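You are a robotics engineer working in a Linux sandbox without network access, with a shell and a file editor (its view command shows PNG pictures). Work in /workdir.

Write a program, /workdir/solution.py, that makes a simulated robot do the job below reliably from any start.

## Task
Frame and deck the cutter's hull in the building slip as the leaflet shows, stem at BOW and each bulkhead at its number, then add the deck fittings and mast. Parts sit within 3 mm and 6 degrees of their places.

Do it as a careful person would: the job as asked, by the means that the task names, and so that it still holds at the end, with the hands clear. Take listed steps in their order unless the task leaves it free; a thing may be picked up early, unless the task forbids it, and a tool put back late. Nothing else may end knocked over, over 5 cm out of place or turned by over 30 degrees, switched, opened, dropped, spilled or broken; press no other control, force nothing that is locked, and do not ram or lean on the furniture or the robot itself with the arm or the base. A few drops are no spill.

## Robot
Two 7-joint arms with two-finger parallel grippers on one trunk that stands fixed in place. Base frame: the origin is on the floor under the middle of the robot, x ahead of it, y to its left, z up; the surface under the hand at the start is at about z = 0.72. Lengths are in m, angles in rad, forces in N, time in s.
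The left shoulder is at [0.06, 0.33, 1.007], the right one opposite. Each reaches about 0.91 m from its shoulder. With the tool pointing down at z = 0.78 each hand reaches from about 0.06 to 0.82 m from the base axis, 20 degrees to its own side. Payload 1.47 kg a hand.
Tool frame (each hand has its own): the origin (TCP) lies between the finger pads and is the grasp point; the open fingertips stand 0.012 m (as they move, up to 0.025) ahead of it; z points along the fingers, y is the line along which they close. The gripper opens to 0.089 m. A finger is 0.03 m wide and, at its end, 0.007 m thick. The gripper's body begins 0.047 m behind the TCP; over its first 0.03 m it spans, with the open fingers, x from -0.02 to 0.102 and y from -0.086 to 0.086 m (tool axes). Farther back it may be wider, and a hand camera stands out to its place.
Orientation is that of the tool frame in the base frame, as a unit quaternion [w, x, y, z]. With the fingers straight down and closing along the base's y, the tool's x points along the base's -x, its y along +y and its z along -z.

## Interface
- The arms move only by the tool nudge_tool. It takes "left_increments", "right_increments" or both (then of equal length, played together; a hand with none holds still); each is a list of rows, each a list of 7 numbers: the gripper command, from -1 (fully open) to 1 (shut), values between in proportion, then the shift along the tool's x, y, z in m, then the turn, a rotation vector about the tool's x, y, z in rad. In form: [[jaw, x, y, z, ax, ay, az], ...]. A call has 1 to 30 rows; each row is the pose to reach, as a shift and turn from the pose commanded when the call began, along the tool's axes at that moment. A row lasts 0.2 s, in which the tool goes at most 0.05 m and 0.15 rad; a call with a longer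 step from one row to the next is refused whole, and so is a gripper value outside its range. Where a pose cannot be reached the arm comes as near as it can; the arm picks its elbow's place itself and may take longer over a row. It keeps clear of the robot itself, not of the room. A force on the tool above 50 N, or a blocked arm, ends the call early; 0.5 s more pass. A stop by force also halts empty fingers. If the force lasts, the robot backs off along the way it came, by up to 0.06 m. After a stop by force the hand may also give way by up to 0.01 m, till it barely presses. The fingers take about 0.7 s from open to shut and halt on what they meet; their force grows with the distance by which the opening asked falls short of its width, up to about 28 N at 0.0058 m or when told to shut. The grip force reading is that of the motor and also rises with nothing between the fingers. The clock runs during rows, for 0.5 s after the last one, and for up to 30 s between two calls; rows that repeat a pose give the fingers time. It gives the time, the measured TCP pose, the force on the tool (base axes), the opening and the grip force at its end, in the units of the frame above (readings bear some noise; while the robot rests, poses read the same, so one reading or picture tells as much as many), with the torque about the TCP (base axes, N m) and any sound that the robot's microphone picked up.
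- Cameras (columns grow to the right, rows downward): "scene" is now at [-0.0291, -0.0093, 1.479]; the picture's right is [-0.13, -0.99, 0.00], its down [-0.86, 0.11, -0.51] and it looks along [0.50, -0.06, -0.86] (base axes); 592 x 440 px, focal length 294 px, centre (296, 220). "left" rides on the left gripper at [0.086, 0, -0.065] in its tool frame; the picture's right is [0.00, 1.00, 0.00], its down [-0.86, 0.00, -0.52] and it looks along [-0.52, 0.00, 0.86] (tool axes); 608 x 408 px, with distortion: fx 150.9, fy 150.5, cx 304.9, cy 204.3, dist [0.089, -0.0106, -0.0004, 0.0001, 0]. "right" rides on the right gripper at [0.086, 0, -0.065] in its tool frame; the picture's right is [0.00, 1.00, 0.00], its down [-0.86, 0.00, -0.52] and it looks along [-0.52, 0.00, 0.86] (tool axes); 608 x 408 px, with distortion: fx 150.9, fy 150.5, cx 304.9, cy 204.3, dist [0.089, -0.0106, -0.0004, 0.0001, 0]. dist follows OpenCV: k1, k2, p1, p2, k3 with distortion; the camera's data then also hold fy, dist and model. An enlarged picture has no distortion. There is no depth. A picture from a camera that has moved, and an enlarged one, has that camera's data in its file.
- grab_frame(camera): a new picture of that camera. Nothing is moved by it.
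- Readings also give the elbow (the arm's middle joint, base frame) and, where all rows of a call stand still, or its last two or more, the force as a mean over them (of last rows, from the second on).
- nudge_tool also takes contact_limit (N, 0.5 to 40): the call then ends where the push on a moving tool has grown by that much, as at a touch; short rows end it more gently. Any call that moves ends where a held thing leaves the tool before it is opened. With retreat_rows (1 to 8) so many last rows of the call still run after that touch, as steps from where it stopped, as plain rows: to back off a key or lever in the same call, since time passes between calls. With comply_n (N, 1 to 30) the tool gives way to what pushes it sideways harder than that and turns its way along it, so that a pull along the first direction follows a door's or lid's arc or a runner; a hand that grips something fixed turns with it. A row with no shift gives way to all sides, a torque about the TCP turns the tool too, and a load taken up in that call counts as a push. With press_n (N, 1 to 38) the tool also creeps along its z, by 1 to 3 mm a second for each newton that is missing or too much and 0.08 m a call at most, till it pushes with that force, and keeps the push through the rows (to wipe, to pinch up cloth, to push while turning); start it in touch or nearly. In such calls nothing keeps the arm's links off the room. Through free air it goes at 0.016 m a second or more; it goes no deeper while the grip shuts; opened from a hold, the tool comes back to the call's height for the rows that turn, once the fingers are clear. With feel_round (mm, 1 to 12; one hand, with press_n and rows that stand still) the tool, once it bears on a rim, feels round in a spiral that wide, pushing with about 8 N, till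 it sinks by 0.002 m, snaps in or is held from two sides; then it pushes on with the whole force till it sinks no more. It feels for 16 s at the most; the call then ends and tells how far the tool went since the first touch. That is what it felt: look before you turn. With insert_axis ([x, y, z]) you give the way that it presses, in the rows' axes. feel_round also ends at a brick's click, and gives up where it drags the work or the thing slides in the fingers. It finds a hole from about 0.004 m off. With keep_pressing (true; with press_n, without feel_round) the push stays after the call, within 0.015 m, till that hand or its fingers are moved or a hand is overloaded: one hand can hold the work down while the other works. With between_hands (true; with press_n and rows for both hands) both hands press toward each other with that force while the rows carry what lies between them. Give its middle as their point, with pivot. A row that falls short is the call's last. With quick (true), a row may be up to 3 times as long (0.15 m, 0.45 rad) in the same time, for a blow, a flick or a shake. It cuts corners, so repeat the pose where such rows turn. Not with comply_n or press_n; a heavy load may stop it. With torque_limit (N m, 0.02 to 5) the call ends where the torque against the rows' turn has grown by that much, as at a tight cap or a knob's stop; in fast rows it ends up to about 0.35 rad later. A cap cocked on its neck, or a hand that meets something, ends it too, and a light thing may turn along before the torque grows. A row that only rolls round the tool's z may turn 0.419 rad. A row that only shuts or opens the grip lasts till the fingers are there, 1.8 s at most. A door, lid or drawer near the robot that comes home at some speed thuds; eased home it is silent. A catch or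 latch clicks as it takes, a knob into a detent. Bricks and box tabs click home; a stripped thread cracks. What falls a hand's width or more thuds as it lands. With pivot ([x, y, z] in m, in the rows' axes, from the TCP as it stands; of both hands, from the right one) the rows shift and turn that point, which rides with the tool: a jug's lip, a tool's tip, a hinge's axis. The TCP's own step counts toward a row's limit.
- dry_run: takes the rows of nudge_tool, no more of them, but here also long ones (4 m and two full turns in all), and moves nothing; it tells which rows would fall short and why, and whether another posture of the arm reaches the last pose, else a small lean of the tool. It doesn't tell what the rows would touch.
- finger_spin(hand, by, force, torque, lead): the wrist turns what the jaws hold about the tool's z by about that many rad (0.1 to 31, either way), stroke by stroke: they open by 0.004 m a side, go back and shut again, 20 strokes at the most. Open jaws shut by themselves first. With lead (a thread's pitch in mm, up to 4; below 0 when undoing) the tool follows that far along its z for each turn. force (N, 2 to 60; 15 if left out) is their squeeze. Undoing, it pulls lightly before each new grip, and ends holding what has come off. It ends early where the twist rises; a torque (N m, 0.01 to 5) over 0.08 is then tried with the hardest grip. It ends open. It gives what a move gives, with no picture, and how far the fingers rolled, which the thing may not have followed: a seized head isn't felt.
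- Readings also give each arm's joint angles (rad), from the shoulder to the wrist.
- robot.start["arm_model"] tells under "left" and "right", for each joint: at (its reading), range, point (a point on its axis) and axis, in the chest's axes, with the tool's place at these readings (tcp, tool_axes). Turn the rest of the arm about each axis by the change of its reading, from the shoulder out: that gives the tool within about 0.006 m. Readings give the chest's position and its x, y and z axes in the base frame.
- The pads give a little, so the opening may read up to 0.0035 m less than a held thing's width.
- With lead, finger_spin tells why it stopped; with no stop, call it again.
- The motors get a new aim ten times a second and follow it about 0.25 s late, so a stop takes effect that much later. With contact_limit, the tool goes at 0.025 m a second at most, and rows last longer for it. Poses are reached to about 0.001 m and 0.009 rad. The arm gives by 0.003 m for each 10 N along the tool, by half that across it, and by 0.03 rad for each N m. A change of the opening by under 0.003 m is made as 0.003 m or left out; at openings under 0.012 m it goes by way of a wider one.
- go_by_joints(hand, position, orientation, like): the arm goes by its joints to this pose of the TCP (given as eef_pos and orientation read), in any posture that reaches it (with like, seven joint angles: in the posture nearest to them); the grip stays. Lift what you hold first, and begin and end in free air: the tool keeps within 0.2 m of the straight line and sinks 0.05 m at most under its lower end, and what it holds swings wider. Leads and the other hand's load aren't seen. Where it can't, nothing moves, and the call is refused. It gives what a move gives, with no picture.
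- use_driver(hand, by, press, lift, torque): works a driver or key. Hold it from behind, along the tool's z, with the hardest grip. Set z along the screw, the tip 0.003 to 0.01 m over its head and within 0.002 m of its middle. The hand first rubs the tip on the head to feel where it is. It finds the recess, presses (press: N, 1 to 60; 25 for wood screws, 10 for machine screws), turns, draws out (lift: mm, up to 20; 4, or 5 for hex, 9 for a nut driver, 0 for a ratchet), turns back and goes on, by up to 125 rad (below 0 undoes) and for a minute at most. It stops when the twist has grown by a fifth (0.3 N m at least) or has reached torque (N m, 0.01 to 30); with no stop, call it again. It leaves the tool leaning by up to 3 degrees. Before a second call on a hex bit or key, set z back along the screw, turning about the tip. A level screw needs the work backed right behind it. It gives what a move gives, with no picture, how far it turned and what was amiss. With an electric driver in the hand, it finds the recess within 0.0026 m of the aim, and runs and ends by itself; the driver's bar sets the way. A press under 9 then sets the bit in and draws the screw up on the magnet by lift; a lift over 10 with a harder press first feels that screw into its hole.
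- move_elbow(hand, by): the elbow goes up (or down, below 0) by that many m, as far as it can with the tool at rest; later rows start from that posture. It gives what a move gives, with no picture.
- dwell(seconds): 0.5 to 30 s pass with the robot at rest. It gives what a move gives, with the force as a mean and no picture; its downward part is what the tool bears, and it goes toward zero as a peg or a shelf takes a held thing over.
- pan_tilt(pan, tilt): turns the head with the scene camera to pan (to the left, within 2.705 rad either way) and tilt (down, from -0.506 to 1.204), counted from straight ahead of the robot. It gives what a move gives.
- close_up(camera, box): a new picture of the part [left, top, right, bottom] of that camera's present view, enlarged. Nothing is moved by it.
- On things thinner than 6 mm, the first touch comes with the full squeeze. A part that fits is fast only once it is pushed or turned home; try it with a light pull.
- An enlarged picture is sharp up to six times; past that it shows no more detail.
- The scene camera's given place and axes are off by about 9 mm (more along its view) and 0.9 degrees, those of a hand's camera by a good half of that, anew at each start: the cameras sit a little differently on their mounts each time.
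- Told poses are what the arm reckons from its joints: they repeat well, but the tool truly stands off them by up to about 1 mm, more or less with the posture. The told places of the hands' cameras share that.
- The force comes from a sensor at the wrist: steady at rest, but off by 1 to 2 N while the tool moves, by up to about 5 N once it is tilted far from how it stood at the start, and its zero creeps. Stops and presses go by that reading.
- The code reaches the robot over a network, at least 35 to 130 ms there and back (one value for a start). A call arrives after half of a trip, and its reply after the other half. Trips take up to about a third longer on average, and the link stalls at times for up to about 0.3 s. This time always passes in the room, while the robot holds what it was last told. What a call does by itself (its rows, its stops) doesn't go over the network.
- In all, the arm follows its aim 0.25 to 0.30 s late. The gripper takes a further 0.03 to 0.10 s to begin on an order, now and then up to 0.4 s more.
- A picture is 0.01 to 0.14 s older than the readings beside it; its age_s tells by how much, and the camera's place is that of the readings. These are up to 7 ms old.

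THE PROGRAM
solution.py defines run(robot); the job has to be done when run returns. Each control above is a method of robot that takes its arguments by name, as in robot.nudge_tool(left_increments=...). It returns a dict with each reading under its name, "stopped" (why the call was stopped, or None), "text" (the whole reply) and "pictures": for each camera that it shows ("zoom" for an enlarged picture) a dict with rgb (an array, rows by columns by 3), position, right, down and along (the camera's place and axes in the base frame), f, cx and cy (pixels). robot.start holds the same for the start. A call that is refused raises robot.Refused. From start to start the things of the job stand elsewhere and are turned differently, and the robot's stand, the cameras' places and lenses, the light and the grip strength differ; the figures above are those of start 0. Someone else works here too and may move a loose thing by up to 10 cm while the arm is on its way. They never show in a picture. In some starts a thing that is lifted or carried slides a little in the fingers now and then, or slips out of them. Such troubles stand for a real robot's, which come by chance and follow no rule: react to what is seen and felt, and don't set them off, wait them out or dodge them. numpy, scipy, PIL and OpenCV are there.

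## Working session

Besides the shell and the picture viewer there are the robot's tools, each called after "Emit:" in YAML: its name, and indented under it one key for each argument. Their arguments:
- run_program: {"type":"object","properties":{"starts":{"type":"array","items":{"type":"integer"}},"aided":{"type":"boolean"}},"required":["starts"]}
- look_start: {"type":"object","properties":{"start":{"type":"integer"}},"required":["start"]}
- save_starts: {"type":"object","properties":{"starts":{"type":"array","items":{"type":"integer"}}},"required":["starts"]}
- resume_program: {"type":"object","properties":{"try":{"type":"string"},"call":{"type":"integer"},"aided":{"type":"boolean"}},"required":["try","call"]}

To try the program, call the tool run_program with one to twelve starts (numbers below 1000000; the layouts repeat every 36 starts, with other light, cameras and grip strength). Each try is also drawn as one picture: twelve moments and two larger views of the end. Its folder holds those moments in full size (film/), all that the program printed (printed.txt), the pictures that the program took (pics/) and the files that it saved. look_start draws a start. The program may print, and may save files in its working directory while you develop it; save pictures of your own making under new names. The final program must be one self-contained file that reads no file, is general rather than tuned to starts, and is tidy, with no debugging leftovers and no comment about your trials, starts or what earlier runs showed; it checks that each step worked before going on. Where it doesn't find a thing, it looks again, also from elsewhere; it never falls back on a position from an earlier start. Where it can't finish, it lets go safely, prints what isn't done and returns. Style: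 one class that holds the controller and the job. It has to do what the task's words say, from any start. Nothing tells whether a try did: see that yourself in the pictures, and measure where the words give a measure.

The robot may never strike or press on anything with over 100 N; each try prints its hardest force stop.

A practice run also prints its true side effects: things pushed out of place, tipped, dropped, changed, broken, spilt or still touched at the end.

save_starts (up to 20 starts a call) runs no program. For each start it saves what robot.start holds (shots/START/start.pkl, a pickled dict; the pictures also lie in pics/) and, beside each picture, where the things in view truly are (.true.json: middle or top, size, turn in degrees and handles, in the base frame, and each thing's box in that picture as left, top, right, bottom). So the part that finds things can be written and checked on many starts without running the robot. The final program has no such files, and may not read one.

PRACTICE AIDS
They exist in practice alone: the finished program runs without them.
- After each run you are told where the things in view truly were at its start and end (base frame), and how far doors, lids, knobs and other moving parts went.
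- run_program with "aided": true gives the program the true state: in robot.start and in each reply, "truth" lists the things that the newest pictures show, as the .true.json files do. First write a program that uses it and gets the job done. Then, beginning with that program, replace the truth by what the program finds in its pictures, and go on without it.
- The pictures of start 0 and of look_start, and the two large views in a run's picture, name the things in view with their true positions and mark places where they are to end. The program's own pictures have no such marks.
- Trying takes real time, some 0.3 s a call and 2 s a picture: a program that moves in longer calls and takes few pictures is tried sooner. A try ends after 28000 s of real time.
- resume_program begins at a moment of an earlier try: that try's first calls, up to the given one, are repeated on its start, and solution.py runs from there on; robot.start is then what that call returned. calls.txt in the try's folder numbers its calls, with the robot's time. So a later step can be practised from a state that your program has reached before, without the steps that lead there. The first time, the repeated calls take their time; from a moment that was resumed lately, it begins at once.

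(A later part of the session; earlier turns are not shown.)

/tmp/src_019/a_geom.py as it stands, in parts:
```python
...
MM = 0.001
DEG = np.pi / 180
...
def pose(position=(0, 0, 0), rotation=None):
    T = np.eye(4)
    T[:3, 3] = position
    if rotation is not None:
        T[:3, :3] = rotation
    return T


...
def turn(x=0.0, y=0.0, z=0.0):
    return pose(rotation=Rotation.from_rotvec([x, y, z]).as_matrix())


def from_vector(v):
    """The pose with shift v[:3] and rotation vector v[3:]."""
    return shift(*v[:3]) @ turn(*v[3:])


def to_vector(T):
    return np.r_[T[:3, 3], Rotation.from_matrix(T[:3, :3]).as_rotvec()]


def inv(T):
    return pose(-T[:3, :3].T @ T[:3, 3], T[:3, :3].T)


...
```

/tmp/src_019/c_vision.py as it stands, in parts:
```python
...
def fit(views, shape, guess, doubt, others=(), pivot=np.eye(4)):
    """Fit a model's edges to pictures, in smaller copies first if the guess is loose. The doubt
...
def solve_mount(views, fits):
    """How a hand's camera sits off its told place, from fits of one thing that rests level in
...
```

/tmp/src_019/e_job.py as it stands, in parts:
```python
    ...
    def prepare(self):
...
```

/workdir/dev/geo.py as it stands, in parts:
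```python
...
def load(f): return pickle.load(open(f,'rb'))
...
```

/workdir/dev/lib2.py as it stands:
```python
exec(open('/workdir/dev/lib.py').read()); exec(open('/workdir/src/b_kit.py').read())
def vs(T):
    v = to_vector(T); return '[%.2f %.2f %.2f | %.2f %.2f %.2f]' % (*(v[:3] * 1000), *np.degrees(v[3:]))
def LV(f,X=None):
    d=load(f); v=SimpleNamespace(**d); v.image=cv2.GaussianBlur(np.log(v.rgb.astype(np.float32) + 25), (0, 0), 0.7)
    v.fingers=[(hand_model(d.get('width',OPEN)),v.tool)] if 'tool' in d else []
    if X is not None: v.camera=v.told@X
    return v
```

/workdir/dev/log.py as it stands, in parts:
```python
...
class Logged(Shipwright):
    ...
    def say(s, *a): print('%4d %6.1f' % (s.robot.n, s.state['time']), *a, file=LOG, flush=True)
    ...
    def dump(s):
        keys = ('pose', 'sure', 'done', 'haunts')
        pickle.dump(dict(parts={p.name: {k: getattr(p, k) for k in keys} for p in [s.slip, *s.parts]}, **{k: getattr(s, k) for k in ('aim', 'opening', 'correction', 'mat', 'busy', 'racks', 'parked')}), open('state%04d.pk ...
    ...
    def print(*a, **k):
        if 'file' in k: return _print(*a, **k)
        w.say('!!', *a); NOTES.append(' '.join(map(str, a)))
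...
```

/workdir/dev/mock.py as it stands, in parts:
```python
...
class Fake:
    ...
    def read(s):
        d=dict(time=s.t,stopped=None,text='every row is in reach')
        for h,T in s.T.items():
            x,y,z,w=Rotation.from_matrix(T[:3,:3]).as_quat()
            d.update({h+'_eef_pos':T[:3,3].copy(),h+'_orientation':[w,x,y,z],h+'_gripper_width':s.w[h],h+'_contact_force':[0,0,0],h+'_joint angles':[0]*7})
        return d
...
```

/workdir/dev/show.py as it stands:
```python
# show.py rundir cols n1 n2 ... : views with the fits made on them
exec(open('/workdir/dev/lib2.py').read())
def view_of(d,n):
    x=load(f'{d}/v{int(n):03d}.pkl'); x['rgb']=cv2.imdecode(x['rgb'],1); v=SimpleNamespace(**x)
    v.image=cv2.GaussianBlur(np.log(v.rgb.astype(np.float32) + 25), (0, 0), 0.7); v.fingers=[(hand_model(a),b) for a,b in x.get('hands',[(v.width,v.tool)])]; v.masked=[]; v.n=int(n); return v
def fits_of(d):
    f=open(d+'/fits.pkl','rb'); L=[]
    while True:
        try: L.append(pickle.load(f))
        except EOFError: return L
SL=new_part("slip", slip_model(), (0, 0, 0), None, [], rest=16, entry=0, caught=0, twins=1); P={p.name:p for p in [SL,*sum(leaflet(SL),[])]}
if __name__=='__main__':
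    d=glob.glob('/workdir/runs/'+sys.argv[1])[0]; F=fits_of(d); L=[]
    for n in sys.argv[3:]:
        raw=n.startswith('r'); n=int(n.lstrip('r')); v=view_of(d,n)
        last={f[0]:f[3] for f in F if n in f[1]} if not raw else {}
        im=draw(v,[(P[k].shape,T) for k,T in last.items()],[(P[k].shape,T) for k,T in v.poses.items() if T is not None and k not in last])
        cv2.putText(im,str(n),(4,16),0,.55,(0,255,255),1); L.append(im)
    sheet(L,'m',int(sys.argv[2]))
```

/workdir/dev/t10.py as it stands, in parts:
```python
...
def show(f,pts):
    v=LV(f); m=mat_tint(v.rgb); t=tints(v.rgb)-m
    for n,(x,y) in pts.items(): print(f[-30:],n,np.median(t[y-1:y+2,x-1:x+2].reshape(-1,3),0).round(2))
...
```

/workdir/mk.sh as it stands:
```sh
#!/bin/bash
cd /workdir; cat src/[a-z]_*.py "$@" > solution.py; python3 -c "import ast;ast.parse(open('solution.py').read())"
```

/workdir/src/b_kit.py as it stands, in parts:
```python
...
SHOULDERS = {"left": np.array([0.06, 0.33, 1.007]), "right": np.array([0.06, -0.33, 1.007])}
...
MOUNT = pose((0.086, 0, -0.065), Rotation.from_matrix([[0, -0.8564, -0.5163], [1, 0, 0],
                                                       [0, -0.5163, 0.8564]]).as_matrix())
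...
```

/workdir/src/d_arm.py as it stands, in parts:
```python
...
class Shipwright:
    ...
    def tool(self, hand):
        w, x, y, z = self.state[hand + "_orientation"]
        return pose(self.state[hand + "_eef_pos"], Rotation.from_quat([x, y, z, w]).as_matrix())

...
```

```bash
cd /workdir && cat > dev/t37.py <<'EOF'
exec(open('/workdir/dev/show.py').read().split("if __name__")[0])
d='runs/'+sys.argv[1]
for n in sys.argv[2:]:
    v=view_of(d,n); t=v.hands[v.hand=='right'][1]
    print(n,v.hand,vs(inv(t)@v.tool),vs(inv(t)@v.told), v.f, v.centre)
EOF
python3 dev/t37.py 021_start8 1 2 3 4 25 26 27 28 43 44 67 83; python3 - <<'EOF'
import pickle,numpy as np
from scipy.spatial.transform import Rotation as R
for s in (0,1,2,3,8,15,29):
    d=pickle.load(open(f'/workdir/shots/{s}/start.pkl','rb'))
    for h in ('left','right'):
        w,x,y,z=d[h+'_orientation']; Rm=R.from_quat([x,y,z,w]).as_matrix(); p=d['pictures'][h]
        print(s,h,(Rm.T@(np.array(p['position'])-d[h+'_eef_pos'])*1000).round(1),(Rm.T@p['along']).round(3),p['f'])
EOF
```

```text
1 left [0.00 -0.50 0.54 | -0.13 -0.03 -0.05] [86.04 -0.73 -64.41 | -24.50 -24.27 87.57] 1012.8 [479.4 275.7]
2 left [0.87 -1.09 0.73 | -0.09 -0.19 0.02] [87.08 -1.17 -63.99 | -24.57 -24.45 87.59] 739.4 [302.8 325.7]
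3 left [0.90 -0.86 0.54 | -0.03 -0.18 -0.09] [87.10 -1.03 -64.20 | -24.53 -24.45 87.48] 423.4 [303.2 216.8]
4 right [-1.24 0.38 2.32 | -0.12 0.03 0.02] [84.72 0.28 -62.73 | -24.42 -24.25 87.64] 939.6 [375.4 267.6]
25 right [-0.93 -0.60 1.52 | -0.03 -0.27 -0.07] [85.38 -0.74 -63.07 | -24.61 -24.52 87.48] 414.3 [320.2 319.8]
26 right [-0.37 -0.26 1.58 | 0.13 -0.12 -0.10] [85.77 -0.28 -63.23 | -24.37 -24.52 87.43] 419.7 [210.8 313.2]
27 right [-0.49 -0.25 1.55 | 0.14 -0.14 -0.08] [85.67 -0.21 -63.24 | -24.37 -24.55 87.45] 294.1 [194.  262.7]
28 left [0.77 0.82 1.19 | -0.02 0.11 -0.06] [86.64 0.70 -63.98 | -24.30 -24.24 87.55] 838.8 [619.6 260.7]
43 right [-1.18 0.21 2.12 | -0.17 -0.11 0.03] [84.95 0.05 -62.71 | -24.58 -24.33 87.64] 751.2 [307.7 122.4]
44 left [0.72 0.93 1.30 | -0.12 0.10 -0.04] [86.61 0.73 -63.86 | -24.38 -24.17 87.59] 1002.6 [749.9 318. ]
67 right [-0.55 -0.31 1.69 | 0.04 -0.09 -0.11] [85.55 -0.44 -63.18 | -24.42 -24.43 87.45] 739.8 [307.6 116.4]
83 right [-1.15 -0.53 1.37 | -0.03 -0.18 -0.08] [85.05 -0.69 -63.36 | -24.54 -24.46 87.48] 616.5 [306.9 147.6]
0 left [ 87.1   0.  -64.6] [-0.516  0.001  0.856] 150.9
0 right [ 86.4  -0.4 -65.2] [-0.517  0.     0.856] 150.9
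1 left [ 85.6   0.6 -64.5] [-0.517 -0.001  0.856] 150.9
1 right [ 86.3   0.1 -64.9] [-0.517 -0.001  0.856] 150.9
2 left [ 85.4   0.9 -64.3] [-0.518  0.001  0.855] 150.9
2 right [ 89.    0.9 -63.2] [-0.518 -0.001  0.855] 150.9
3 left [ 87.5   0.5 -64.6] [-0.518 -0.001  0.856] 150.9
3 right [ 86.7  -0.3 -65. ] [-0.516 -0.     0.856] 150.9
8 left [ 86.4   1.  -64.2] [-0.516  0.     0.857] 150.9
8 right [ 85.5   0.6 -63. ] [-0.516 -0.     0.857] 150.9
15 left [ 86.5  -1.1 -64.6] [-0.518  0.001  0.856] 150.9
15 right [ 85.9  -0.6 -65. ] [-0.516  0.001  0.857] 150.9
29 left [ 85.7  -0.8 -64.4] [-0.516 -0.     0.856] 150.9
29 right [ 85.9   0.1 -64.8] [-0.515 -0.001  0.857] 150.9
```

```bash
cd /workdir && cat > dev/t38.py <<'EOF'
exec(open('/workdir/dev/show.py').read().split("if __name__")[0])
for d in sys.argv[1:]:
  V=[load(f) for f in sorted(glob.glob(f'runs/{d}/v*.pkl'))]
  for hand in SHOULDERS:
    W=[(v['hands'][hand=='right'][1],v['told']) for v in V if v['hand']==hand and 'hands' in v]
    if len(W)<8: continue
    def res(x,world=1): return np.array([to_vector(inv(c)@pose(t[:3,3]+world*x[6:9])@turn(*(world*x[9:12]))@pose(rotation=t[:3,:3])@MOUNT@from_vector(x[:6])) for t,c in W])
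    for world in (0,1):
        r=least_squares(lambda x:np.r_[(res(x,world)*[1,1,1,.1,.1,.1]).ravel(),1e-3*x],np.zeros(12),x_scale=1e-3)
        e=res(r.x,world); print(d,hand,len(W),'x',(r.x*1e3).round(2),'sd mm',(e[:,:3].std(0)*1e3).round(2),'deg',np.degrees(e[:,3:].std(0)).round(3))
EOF
python3 dev/t38.py 021_start8 017_start8 019_start8; grep -n "close_up" runs/021_start8/calls.txt | head -3; sed -n 660,680p runs/021_start8/calls.txt
```

```text
021_start8 left 32 x [-0.07 -1.02  0.33 -0.76  1.32 -0.55  0.    0.    0.    0.    0.    0.  ] sd mm [0.79 0.56 0.49] deg [0.1   0.053 0.051]
021_start8 left 32 x [ 0.05 -1.22  0.06 -0.87  0.44 -0.04  0.17  1.06 -0.19 -0.19  1.2   0.84] sd mm [0.16 0.16 0.18] deg [0.061 0.038 0.042]
021_start8 right 58 x [-0.23 -0.28  1.99 -1.62  0.65 -0.79  0.    0.    0.    0.    0.    0.  ] sd mm [0.33 0.34 0.25] deg [0.083 0.068 0.065]
021_start8 right 58 x [ 0.13 -0.55  2.24 -1.1  -0.53  0.74 -0.31  0.44  0.4  -0.27  1.33  1.95] sd mm [0.13 0.19 0.17] deg [0.055 0.038 0.04 ]
017_start8 left 26 x [-0.03 -0.98  0.55 -0.35  1.64 -0.04  0.    0.    0.    0.    0.    0.  ] sd mm [0.87 0.37 0.27] deg [0.109 0.053 0.043]
017_start8 left 26 x [-0.12 -1.19  0.1  -0.46  1.57 -0.67  0.2   1.04 -0.21  0.16  1.11 -0.45] sd mm [0.1  0.15 0.14] deg [0.071 0.05  0.039]
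017_start8 right 53 x [-0.2  -0.41  1.92 -1.6  -0.05 -1.15  0.    0.    0.    0.    0.    0.  ] sd mm [0.28 0.36 0.26] deg [0.072 0.077 0.065]
017_start8 right 53 x [ 0.14 -0.22  1.78 -1.06 -0.5   0.38 -0.28  0.46 -0.17 -0.02  1.56  1.58] sd mm [0.19 0.19 0.14] deg [0.046 0.035 0.044]
019_start8 left 34 x [-0.58 -0.64  0.48 -1.43  1.65 -0.4   0.    0.    0.    0.    0.    0.  ] sd mm [0.39 0.5  0.22] deg [0.075 0.049 0.052]
019_start8 left 34 x [-0.01 -1.3   0.41 -0.96  1.   -1.36  0.2   1.05  0.17 -0.07  1.34 -0.69] sd mm [0.15 0.15 0.13] deg [0.054 0.037 0.05 ]
9:9 12.9 s close_up
10:10 13.3 s close_up
13:13 18.7 s close_up
660 1051.7 s nudge_tool
661 1053.1 s nudge_tool
662 1054.3 s nudge_tool
663 1058.2 s go_by_joints
664 1059.9 s nudge_tool
665 1060.9 s nudge_tool
666 1061.7 s dry_run
667 1061.8 s dry_run
668 1067.6 s nudge_tool
669 1068.7 s nudge_tool
670 1069.7 s nudge_tool
671 1069.8 s close_up
672 1072.9 s nudge_tool
673 1073.9 s nudge_tool
674 1074.0 s close_up
675 1075.7 s nudge_tool
676 1076.8 s nudge_tool
677 1080.0 s nudge_tool
678 1081.2 s nudge_tool
679 1084.2 s nudge_tool
680 1086.2 s nudge_tool
```

```bash
cd /workdir && cat > dev/e12.py <<'EOF'
def main(w):
    w.survey = lambda: None
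    w.prepare()
    r = w.robot.close_up(camera='left', box=[100, 100, 300, 234])
    w.say(list(r), r['text'], {k: v for k, v in r['pictures']['zoom'].items() if k != 'rgb'})
    w.say(w.state['text'])
    pickle.dump(w.robot.truth, open('truth.pkl', 'wb'))
EOF
./mk.sh dev/log.py dev/e12.py
```

```text
(no output)
```

Emit:
run_program:
  starts: [2,3,8,15]
  aided: true

```text
start 2: the program ran to its end; ended at 107 s after 64 calls; force stops 0; side effects: none; picture: runs/022_start2/film.png
truly, at the start (base frame, m): false keel middle [0.548, -0.155, 0.77], turned -90.0 degrees; bulkhead middle [0.388, 0.195, 0.756], turned 0.0 degrees; bulkhead middle [0.524, 0.195, 0.756], turned 0.0 degrees; bulkhead middle [0.286, 0.195, 0.756], turned 0.0 degrees; bulkhead middle [0.456, 0.195, 0.756], turned 0.0 degrees; bulkhead middle [0.558, 0.195, 0.756], turned 0.0 degrees; bulkhead middle [0.354, 0.195, 0.756], turned 0.0 degrees; bulkhead middle [0.49, 0.195, 0.756], turned 0.0 degrees; bulkhead middle [0.32, 0.195, 0.756], turned 0.0 degrees; bulkhead middle [0.422, 0.195, 0.756], turned 0.0 degrees; transom middle [0.515, 0.093, 0.756], turned -90.0 degrees; deck stringer middle [0.358, -0.082, 0.742], turned -90.0 degrees; deck stringer middle [0.32, -0.082, 0.742], turned -90.0 degrees; aft deck middle [0.307, -0.353, 0.743], turned -90.0 degrees; fore deck middle [0.462, -0.512, 0.743], turned 0.0 degrees; skylight middle [0.266, -0.14, 0.74], turned 65.0 degrees
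truly, at the end (base frame, m): false keel middle [0.548, -0.155, 0.77], turned -90.0 degrees; bulkhead middle [0.388, 0.195, 0.756], turned 0.0 degrees; bulkhead middle [0.524, 0.195, 0.756], turned 0.0 degrees; bulkhead middle [0.286, 0.195, 0.756], turned 0.0 degrees; bulkhead middle [0.456, 0.195, 0.756], turned 0.0 degrees; bulkhead middle [0.558, 0.195, 0.756], turned 0.0 degrees; bulkhead middle [0.354, 0.195, 0.756], turned 0.0 degrees; bulkhead middle [0.49, 0.195, 0.756], turned 0.0 degrees; bulkhead middle [0.32, 0.195, 0.756], turned 0.0 degrees; bulkhead middle [0.422, 0.195, 0.756], turned 0.0 degrees; transom middle [0.515, 0.093, 0.756], turned -90.0 degrees; deck stringer middle [0.358, -0.082, 0.742], turned -90.0 degrees; deck stringer middle [0.32, -0.082, 0.742], turned -90.0 degrees; aft deck middle [0.307, -0.353, 0.743], turned -90.0 degrees; fore deck middle [0.462, -0.512, 0.743], turned 0.0 degrees; skylight middle [0.266, -0.14, 0.74], turned 65.0 degrees

done 0 calls 64 time 100.4 cpu 16

start 3: the program ran to its end; ended at 99 s after 60 calls; force stops 0; side effects: none; picture: runs/022_start3/film.png
truly, at the start (base frame, m): false keel middle [0.648, -0.055, 0.77], turned -90.0 degrees; bulkhead middle [0.488, 0.295, 0.756], turned 0.0 degrees; bulkhead middle [0.624, 0.295, 0.756], turned 0.0 degrees; bulkhead middle [0.386, 0.295, 0.756], turned 0.0 degrees; bulkhead middle [0.556, 0.295, 0.756], turned 0.0 degrees; bulkhead middle [0.658, 0.295, 0.756], turned 0.0 degrees; bulkhead middle [0.454, 0.295, 0.756], turned 0.0 degrees; bulkhead middle [0.59, 0.295, 0.756], turned 0.0 degrees; bulkhead middle [0.42, 0.295, 0.756], turned 0.0 degrees; bulkhead middle [0.522, 0.295, 0.756], turned 0.0 degrees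; transom middle [0.615, 0.193, 0.756], turned -90.0 degrees; deck stringer middle [0.458, 0.018, 0.742], turned -90.0 degrees; deck stringer middle [0.42, 0.018, 0.742], turned -90.0 degrees; aft deck middle [0.407, -0.253, 0.743], turned -90.0 degrees; fore deck middle [0.562, -0.412, 0.743], turned 0.0 degrees; skylight middle [0.381, -0.122, 0.74], turned -14.0 degrees
truly, at the end (base frame, m): false keel middle [0.648, -0.055, 0.77], turned -90.0 degrees; bulkhead middle [0.488, 0.295, 0.756], turned 0.0 degrees; bulkhead middle [0.624, 0.295, 0.756], turned 0.0 degrees; bulkhead middle [0.386, 0.295, 0.756], turned 0.0 degrees; bulkhead middle [0.556, 0.295, 0.756], turned 0.0 degrees; bulkhead middle [0.658, 0.295, 0.756], turned 0.0 degrees; bulkhead middle [0.454, 0.295, 0.756], turned 0.0 degrees; bulkhead middle [0.59, 0.295, 0.756], turned 0.0 degrees; bulkhead middle [0.42, 0.295, 0.756], turned 0.0 degrees; bulkhead middle [0.522, 0.295, 0.756], turned 0.0 degrees; transom middle [0.615, 0.193, 0.756], turned -90.0 degrees; deck stringer middle [0.458, 0.018, 0.742], turned -90.0 degrees; deck stringer middle [0.42, 0.018, 0.742], turned -90.0 degrees; aft deck middle [0.407, -0.253, 0.743], turned -90.0 degrees; fore deck middle [0.562, -0.412, 0.743], turned 0.0 degrees; skylight middle [0.381, -0.122, 0.74], turned -14.0 degrees

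done 0 calls 60 time 93.9 cpu 15

start 8: the program ran to its end; ended at 104 s after 64 calls; force stops 0; side effects: none; picture: runs/022_start8/film.png
truly, at the start (base frame, m): false keel middle [0.598, -0.155, 0.77], turned -90.0 degrees; bulkhead middle [0.438, 0.195, 0.756], turned 0.0 degrees; bulkhead middle [0.574, 0.195, 0.756], turned 0.0 degrees; bulkhead middle [0.336, 0.195, 0.756], turned 0.0 degrees; bulkhead middle [0.506, 0.195, 0.756], turned 0.0 degrees; bulkhead middle [0.608, 0.195, 0.756], turned 0.0 degrees; bulkhead middle [0.404, 0.195, 0.756], turned 0.0 degrees; bulkhead middle [0.54, 0.195, 0.756], turned 0.0 degrees; bulkhead middle [0.37, 0.195, 0.756], turned 0.0 degrees; bulkhead middle [0.472, 0.195, 0.756], turned 0.0 degrees; transom middle [0.565, 0.093, 0.756], turned -90.0 degrees; deck stringer middle [0.408, -0.082, 0.742], turned -90.0 degrees; deck stringer middle [0.37, -0.082, 0.742], turned -90.0 degrees; aft deck middle [0.357, -0.353, 0.743], turned -90.0 degrees; fore deck middle [0.512, -0.512, 0.743], turned 0.0 degrees; skylight middle [0.278, 0.132, 0.736], turned -22.0 degrees
truly, at the end (base frame, m): false keel middle [0.598, -0.155, 0.77], turned -90.0 degrees; bulkhead middle [0.438, 0.195, 0.756], turned 0.0 degrees; bulkhead middle [0.574, 0.195, 0.756], turned 0.0 degrees; bulkhead middle [0.336, 0.195, 0.756], turned 0.0 degrees; bulkhead middle [0.506, 0.195, 0.756], turned 0.0 degrees; bulkhead middle [0.608, 0.195, 0.756], turned 0.0 degrees; bulkhead middle [0.404, 0.195, 0.756], turned 0.0 degrees; bulkhead middle [0.54, 0.195, 0.756], turned 0.0 degrees; bulkhead middle [0.37, 0.195, 0.756], turned 0.0 degrees; bulkhead middle [0.472, 0.195, 0.756], turned 0.0 degrees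; transom middle [0.565, 0.093, 0.756], turned -90.0 degrees; deck stringer middle [0.408, -0.082, 0.742], turned -90.0 degrees; deck stringer middle [0.37, -0.082, 0.742], turned -90.0 degrees; aft deck middle [0.357, -0.353, 0.743], turned -90.0 degrees; fore deck middle [0.512, -0.512, 0.743], turned 0.0 degrees; skylight middle [0.278, 0.132, 0.736], turned -22.0 degrees

done 0 calls 64 time 98.2 cpu 16

start 15: the program ran to its end; ended at 100 s after 60 calls; force stops 0; side effects: none; picture: runs/022_start15/film.png
truly, at the start (base frame, m): false keel middle [0.748, -0.155, 0.77], turned -90.0 degrees; bulkhead middle [0.588, 0.195, 0.756], turned 0.0 degrees; bulkhead middle [0.724, 0.195, 0.756], turned 0.0 degrees; bulkhead middle [0.486, 0.195, 0.756], turned 0.0 degrees; bulkhead middle [0.656, 0.195, 0.756], turned 0.0 degrees; bulkhead middle [0.758, 0.195, 0.756], turned 0.0 degrees; bulkhead middle [0.554, 0.195, 0.756], turned 0.0 degrees; bulkhead middle [0.69, 0.195, 0.756], turned 0.0 degrees; bulkhead middle [0.52, 0.195, 0.756], turned 0.0 degrees; bulkhead middle [0.622, 0.195, 0.756], turned 0.0 degrees; transom middle [0.715, 0.093, 0.756], turned -90.0 degrees; deck stringer middle [0.558, -0.082, 0.742], turned -90.0 degrees; deck stringer middle [0.52, -0.082, 0.742], turned -90.0 degrees; aft deck middle [0.507, -0.353, 0.743], turned -90.0 degrees; fore deck middle [0.662, -0.512, 0.743], turned 0.0 degrees; skylight middle [0.467, 0.091, 0.74], turned -105.0 degrees
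truly, at the end (base frame, m): false keel middle [0.748, -0.155, 0.77], turned -90.0 degrees; bulkhead middle [0.588, 0.195, 0.756], turned 0.0 degrees; bulkhead middle [0.724, 0.195, 0.756], turned 0.0 degrees; bulkhead middle [0.486, 0.195, 0.756], turned 0.0 degrees; bulkhead middle [0.656, 0.195, 0.756], turned 0.0 degrees; bulkhead middle [0.758, 0.195, 0.756], turned 0.0 degrees; bulkhead middle [0.554, 0.195, 0.756], turned 0.0 degrees; bulkhead middle [0.69, 0.195, 0.756], turned 0.0 degrees; bulkhead middle [0.52, 0.195, 0.756], turned 0.0 degrees; bulkhead middle [0.622, 0.195, 0.756], turned 0.0 degrees; transom middle [0.715, 0.093, 0.756], turned -90.0 degrees; deck stringer middle [0.558, -0.082, 0.742], turned -90.0 degrees; deck stringer middle [0.52, -0.082, 0.742], turned -90.0 degrees; aft deck middle [0.507, -0.353, 0.743], turned -90.0 degrees; fore deck middle [0.662, -0.512, 0.743], turned 0.0 degrees; skylight middle [0.467, 0.091, 0.74], turned -105.0 degrees

done 0 calls 60 time 94.4 cpu 15
```

```bash
cd /workdir; cut -c1-900 runs/022_start8/log.txt | tail -32; cat > dev/t39.py <<'EOF'
exec(open('/workdir/dev/show.py').read().split("if __name__")[0])
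for d in sys.argv[1:]:
  d='runs/'+d; n=len(glob.glob(d+'/v*.pkl')); V=[view_of(d,k) for k in range(1,n+1)]
  for hand in SHOULDERS:
    W=[v for v in V if v.hand==hand][-7:]
    for mode in ('camera','tool'):
        if mode=='tool':
            for v in W: v.tool=v.hands[hand=='right'][1]; v.told=v.tool@MOUNT
        T=W[0].poses['slip']
        for v in W: v.camera=v.told
        for doubt in ((8, 8, 8, 1.2, 1.2, 1.2), (3, 3, 3, 0.5, 0.5, 0.5), (1, 1, 1, 0.4, 0.3, 0.3)):
            fits=[fit([v],SL.shape,T,doubt) for v in W]
            X,T,miss=solve_mount(W,fits)
            for v in W: v.camera=v.told@X
        e=np.array([to_vector(inv(T)@fit([v],SL.shape,T,(1, 1, 1, 0.4, 0.3, 0.3)).pose) for v in W])
        print(d,hand,mode,vs(X),vs(T),'miss %.1f'%miss,'rms mm',(np.sqrt((e[:,:3]**2).mean(0))*1e3).round(2),'deg',np.degrees(np.sqrt((e[:,3:]**2).mean(0))).round(2),flush=True)
EOF
OMP_NUM_THREADS=1 python3 dev/t39.py 022_start2 022_start3 > /tmp/a.txt & OMP_NUM_THREADS=1 python3 dev/t39.py 022_start8 022_start15 > /tmp/b.txt; wait; cat /tmp/a.txt /tmp/b.txt
```

```text
  12   16.6    fit slip v[2] d [-7.48 2.38 -12.60 | 0.98 0.26 0.86] sh 0.64/0.68 n 700 sd 0.26 0.11 0.28 0.37 0.17 0.06
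  12   16.6    fit slip v[2] d [7.59 -2.62 -12.72 | -0.96 -0.21 0.83] sh 0.89/0.90 n 700 sd 0.23 0.09 0.22 0.36 0.16 0.06
  37   52.7 calibrated right [1.03 3.12 -14.24 | 0.60 -0.15 -0.20] [499.43 -141.55 744.78 | 0.00 0.00 -89.89]
  63   98.2 calibrated left [-0.22 7.30 -1.30 | 0.23 -0.04 0.07] [500.04 -140.85 744.98 | 0.00 0.00 -89.85]
  64   98.2 ['stopped', 'text', '3.14 times; it has an f, cx and cy of its own', 'truth', 'pictures'] 3.14 times; it has an f, cx and cy of its own {'position': array([ 0.5312, -0.1017,  1.1201]), 'right': array([ 0.7711, -0.6368, -0.0029]), 'down': array([-0.6337, -0.7678,  0.0941]), 'along': array([-0.0622, -0.0707, -0.9956]), 'f': 474.0, 'cx': 601.1, 'cy': 316.3, 'age_s': 0.037}
  64   98.2 time: 98.2
left_eef_pos: [0.4986, -0.1416, 1.0247]
left_orientation: [-0.096, 0.882, 0.414, 0.202]
left_contact_force: [0.1, 0.1, -0.4]
left_wrist_torque: [0.03, 0.01, 0.02]
left_gripper_width: 0.0888
left_finger_force: 0.0
left_joint angles: [1.152, 0.852, -0.415, 0.719, -0.134, 1.693, 1.724]
left_elbow: [0.182, 0.1081, 1.164]
right_eef_pos: [0.3604, -0.4618, 1.0302]
right_orientation: [0.001, 1.0, 0.002, 0.0]
right_contact_force: [-0.1, 0.3, -0.1]
right_wrist_torque: [-0.02, -0.02, 0.0]
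right_gripper_width: 0.0888
right_finger_force: 0.1
right_joint angles: [-0.86, -0.559, 0.353, 2.337, 0.188, 1.337, -0.606]
right_elbow: [0.0, -0.2319, 1.2821]
left joints allow a turn about the tool's z of: [4.887, -1.396]
chest position: [-0.0, 0.0, 1.007]
chest axes: [[1.0, 0.0, 0.0], [0.0, 1.0, 0.0], [0.0, 0.0, 1.0]]
head pan, tilt: [-0.279, 0.988]
runs/022_start2 left camera [0.18 -3.08 -9.75 | -0.09 -0.67 -0.24] [451.03 -140.61 744.95 | 0.00 0.00 -89.98] miss 0.4 rms mm [0.16 0.08 0.16] deg [0.19 0.05 0.02]
runs/022_start2 left tool [-0.05 -3.18 -10.25 | -0.15 -0.62 -0.25] [449.85 -141.72 745.90 | 0.00 0.00 -89.95] miss 0.6 rms mm [0.17 0.14 0.15] deg [0.19 0.07 0.02]
runs/022_start2 right camera [-1.26 9.62 -1.89 | 0.43 -0.17 0.68] [450.87 -141.00 746.09 | 0.00 0.00 -89.74] miss 0.6 rms mm [0.08 0.06 0.18] deg [0.28 0.07 0.04]
runs/022_start2 right tool [-1.17 6.37 -1.74 | 0.44 -0.15 0.72] [450.80 -141.73 745.81 | 0.00 0.00 -89.79] miss 1.3 rms mm [0.21 0.21 0.1 ] deg [0.29 0.07 0.08]
runs/022_start3 left camera [0.43 1.27 -5.82 | 0.62 -0.24 -0.15] [548.50 -42.40 744.57 | -0.00 -0.00 -90.06] miss 0.4 rms mm [0.14 0.07 0.19] deg [0.14 0.09 0.02]
runs/022_start3 left tool [-0.02 0.85 -5.74 | 0.56 -0.16 -0.18] [549.77 -42.46 744.82 | 0.00 0.00 -89.91] miss 0.5 rms mm [0.14 0.1  0.13] deg [0.11 0.08 0.04]
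runs/022_start3 right camera [2.36 4.07 -4.48 | 0.37 -0.28 0.45] [549.12 -41.61 745.35 | -0.00 -0.00 -90.02] miss 0.7 rms mm [0.14 0.12 0.24] deg [0.34 0.06 0.05]
runs/022_start3 right tool [2.35 3.83 -4.69 | 0.34 -0.31 0.56] [549.71 -41.32 745.53 | -0.00 -0.00 -90.08] miss 1.2 rms mm [0.24 0.18 0.27] deg [0.33 0.06 0.06]
runs/022_start8 left camera [-0.21 7.31 -1.30 | 0.23 -0.04 0.06] [500.04 -140.85 744.99 | 0.00 0.00 -89.85] miss 0.8 rms mm [0.17 0.17 0.16] deg [0.41 0.06 0.03]
runs/022_start8 left tool [0.23 6.11 -1.11 | 0.18 -0.10 0.21] [500.15 -141.97 745.13 | -0.00 -0.00 -90.05] miss 0.9 rms mm [0.13 0.08 0.19] deg [0.38 0.06 0.06]
runs/022_start8 right camera [1.01 3.11 -14.22 | 0.60 -0.14 -0.20] [499.44 -141.55 744.75 | 0.00 0.00 -89.89] miss 0.5 rms mm [0.12 0.08 0.15] deg [0.21 0.09 0.04]
runs/022_start8 right tool [1.09 2.66 -11.86 | 0.57 -0.16 -0.18] [500.12 -141.92 744.21 | 0.00 0.00 -89.95] miss 1.2 rms mm [0.23 0.21 0.08] deg [0.17 0.1  0.07]
runs/022_start15 left camera [-0.55 -2.98 0.50 | 0.43 0.23 -0.09] [650.38 -142.08 744.54 | 0.00 0.00 -89.99] miss 0.8 rms mm [0.24 0.2  0.4 ] deg [0.42 0.05 0.04]
runs/022_start15 left tool [-0.56 -3.12 0.61 | 0.41 0.28 -0.15] [650.79 -140.97 744.92 | 0.00 0.00 -89.90] miss 1.2 rms mm [0.14 0.32 0.4 ] deg [0.43 0.06 0.04]
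runs/022_start15 right camera [-3.82 2.87 -2.42 | 0.23 -0.11 -0.06] [650.91 -141.63 745.35 | 0.00 0.00 -89.83] miss 0.5 rms mm [0.15 0.08 0.2 ] deg [0.27 0.07 0.03]
runs/022_start15 right tool [-3.60 2.83 -2.44 | 0.27 -0.20 0.03] [650.64 -141.32 745.28 | 0.00 0.00 -89.94] miss 0.6 rms mm [0.18 0.13 0.14] deg [0.25 0.03 0.05]
```

```bash
cd /workdir && cat > dev/t40.py <<'EOF'
exec(open('/workdir/dev/show.py').read().split("if __name__")[0])
X={'left':from_vector(np.r_[np.array([0.23,6.11,-1.11])*MM,np.array([0.18,-0.10,0.21])*DEG]),'right':from_vector(np.r_[np.array([1.09,2.66,-11.86])*MM,np.array([0.57,-0.16,-0.18])*DEG])}
d='runs/021_start8'; F=fits_of(d); seen=set(); R=[]
for name,ns,g,T,doubt,more in F:
    if doubt is None or len(ns)<2 or (name,*ns) in seen: continue
    seen.add((name,*ns)); W=[view_of(d,n) for n in ns]
    if len({v.hand for v in W})>1: continue
    others=[(P[k].shape,Q) for k,Q in W[0].poses.items() if Q is not None and k!=name]
    a=fit(W,P[name].shape,g,doubt,others,**more)
    for v in W: v.camera=v.hands[v.hand=='right'][1]@MOUNT@X[v.hand]
    b=fit(W,P[name].shape,g,doubt,others,**more); R.append((a.share,a.worst,b.share,b.worst))
    print('%-18s'%name,ns,'%.2f/%.2f -> %.2f/%.2f'%R[-1],((b.pose-a.pose)[:3,3]*1e3).round(1))
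print(np.mean(R,0))
EOF
OMP_NUM_THREADS=1 python3 dev/t40.py
```

```text
transom            [1, 2] 0.74/0.75 -> 0.81/0.77 [-0.1 -1.2  0. ]
keel               [7, 8] 0.69/0.60 -> 0.90/0.87 [ 0.8 -1.9 -0.1]
transom            [7, 8] 0.93/0.77 -> 0.96/0.89 [-0.1 -1.7  0.6]
port stringer      [9, 10] 0.98/0.98 -> 0.98/0.98 [-0.2  0.  -0.6]
keel               [15, 16] 0.81/0.79 -> 0.80/0.79 [ 0.4 -0.9 -0.2]
port stringer      [15, 16] 0.91/0.89 -> 0.92/0.90 [ 0.3 -1.  -0.2]
starboard stringer [17, 18] 0.98/0.97 -> 0.98/0.97 [-0.6 -1.1 -0.4]
keel               [23, 24] 0.88/0.88 -> 0.84/0.86 [ 0.1 -1.5 -0.4]
starboard stringer [23, 24] 0.96/0.93 -> 0.95/0.90 [-0.3 -0.6 -0.8]
aft deck           [25, 26] 0.96/0.95 -> 0.96/0.96 [ 0.6 -0.6 -0.6]
keel               [31, 32] 0.90/0.89 -> 0.94/0.89 [0.4 0.2 0.9]
aft deck           [31, 32] 0.84/0.82 -> 0.96/0.94 [ 0.5 -0.8  0.3]
fore deck          [33, 34] 0.98/0.97 -> 0.98/0.97 [ 0.3 -0.6 -0.7]
keel               [39, 40] 0.85/0.82 -> 0.84/0.78 [ 0.2 -0.1 -0.3]
fore deck          [39, 40] 0.94/0.93 -> 0.90/0.89 [ 0.4 -0.3 -0.6]
windlass           [41, 42] 0.91/0.89 -> 0.91/0.88 [ 0.3 -0.1 -0.3]
fore deck          [47, 48] 0.91/0.90 -> 0.91/0.91 [ 0.4 -0.2 -0.9]
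windlass           [47, 48] 0.83/0.83 -> 0.80/0.79 [ 0.4 -0.6 -0.1]
grating            [49, 50] 0.89/0.86 -> 0.91/0.91 [ 0.8 -0.5 -0.3]
grating            [54, 55, 56] 0.93/0.92 -> 0.93/0.91 [ 0.6 -0.5 -0.2]
grating            [57, 58] 0.93/0.93 -> 0.92/0.91 [ 0.3 -0.4 -0.4]
fore deck          [63, 64] 0.88/0.86 -> 0.84/0.76 [ 0.1 -0.4 -0.7]
grating            [63, 64] 0.88/0.77 -> 0.93/0.94 [ 0.4 -0.4 -0.6]
skylight           [65, 66] 0.86/0.79 -> 0.71/0.49 [ 0.5 -0.5 -0.4]
aft deck           [71, 72] 0.93/0.90 -> 0.91/0.87 [ 0.5 -0.8 -0.7]
skylight           [71, 72] 0.96/0.96 -> 0.91/0.91 [ 0.5 -0.8 -0.8]
companion          [73, 74] 0.82/0.76 -> 0.92/0.93 [ 0.5 -0.5 -0.4]
aft deck           [79, 80] 0.75/0.65 -> 0.78/0.74 [ 0.7 -0.7 -0.3]
companion          [79, 80] 0.82/0.77 -> 0.86/0.81 [ 0.7 -0.4 -0.1]
mast               [81, 82] 0.80/0.85 -> 0.83/0.85 [ 1.1 -1.   0.2]
fore deck          [87, 88] 0.93/0.93 -> 0.92/0.90 [ 0.9  0.3 -0.4]
mast               [87, 88] 0.74/0.78 -> 0.85/0.87 [ 1.  -0.2 -0.2]
slip               [89, 90] 0.86/0.79 -> 0.88/0.84 [ 1.2 -0.9 -0.5]
fore deck          [89, 90] 0.87/0.79 -> 0.96/0.94 [ 0.7 -0.5 -0.8]
[0.8782 0.8491 0.8942 0.8672]
```

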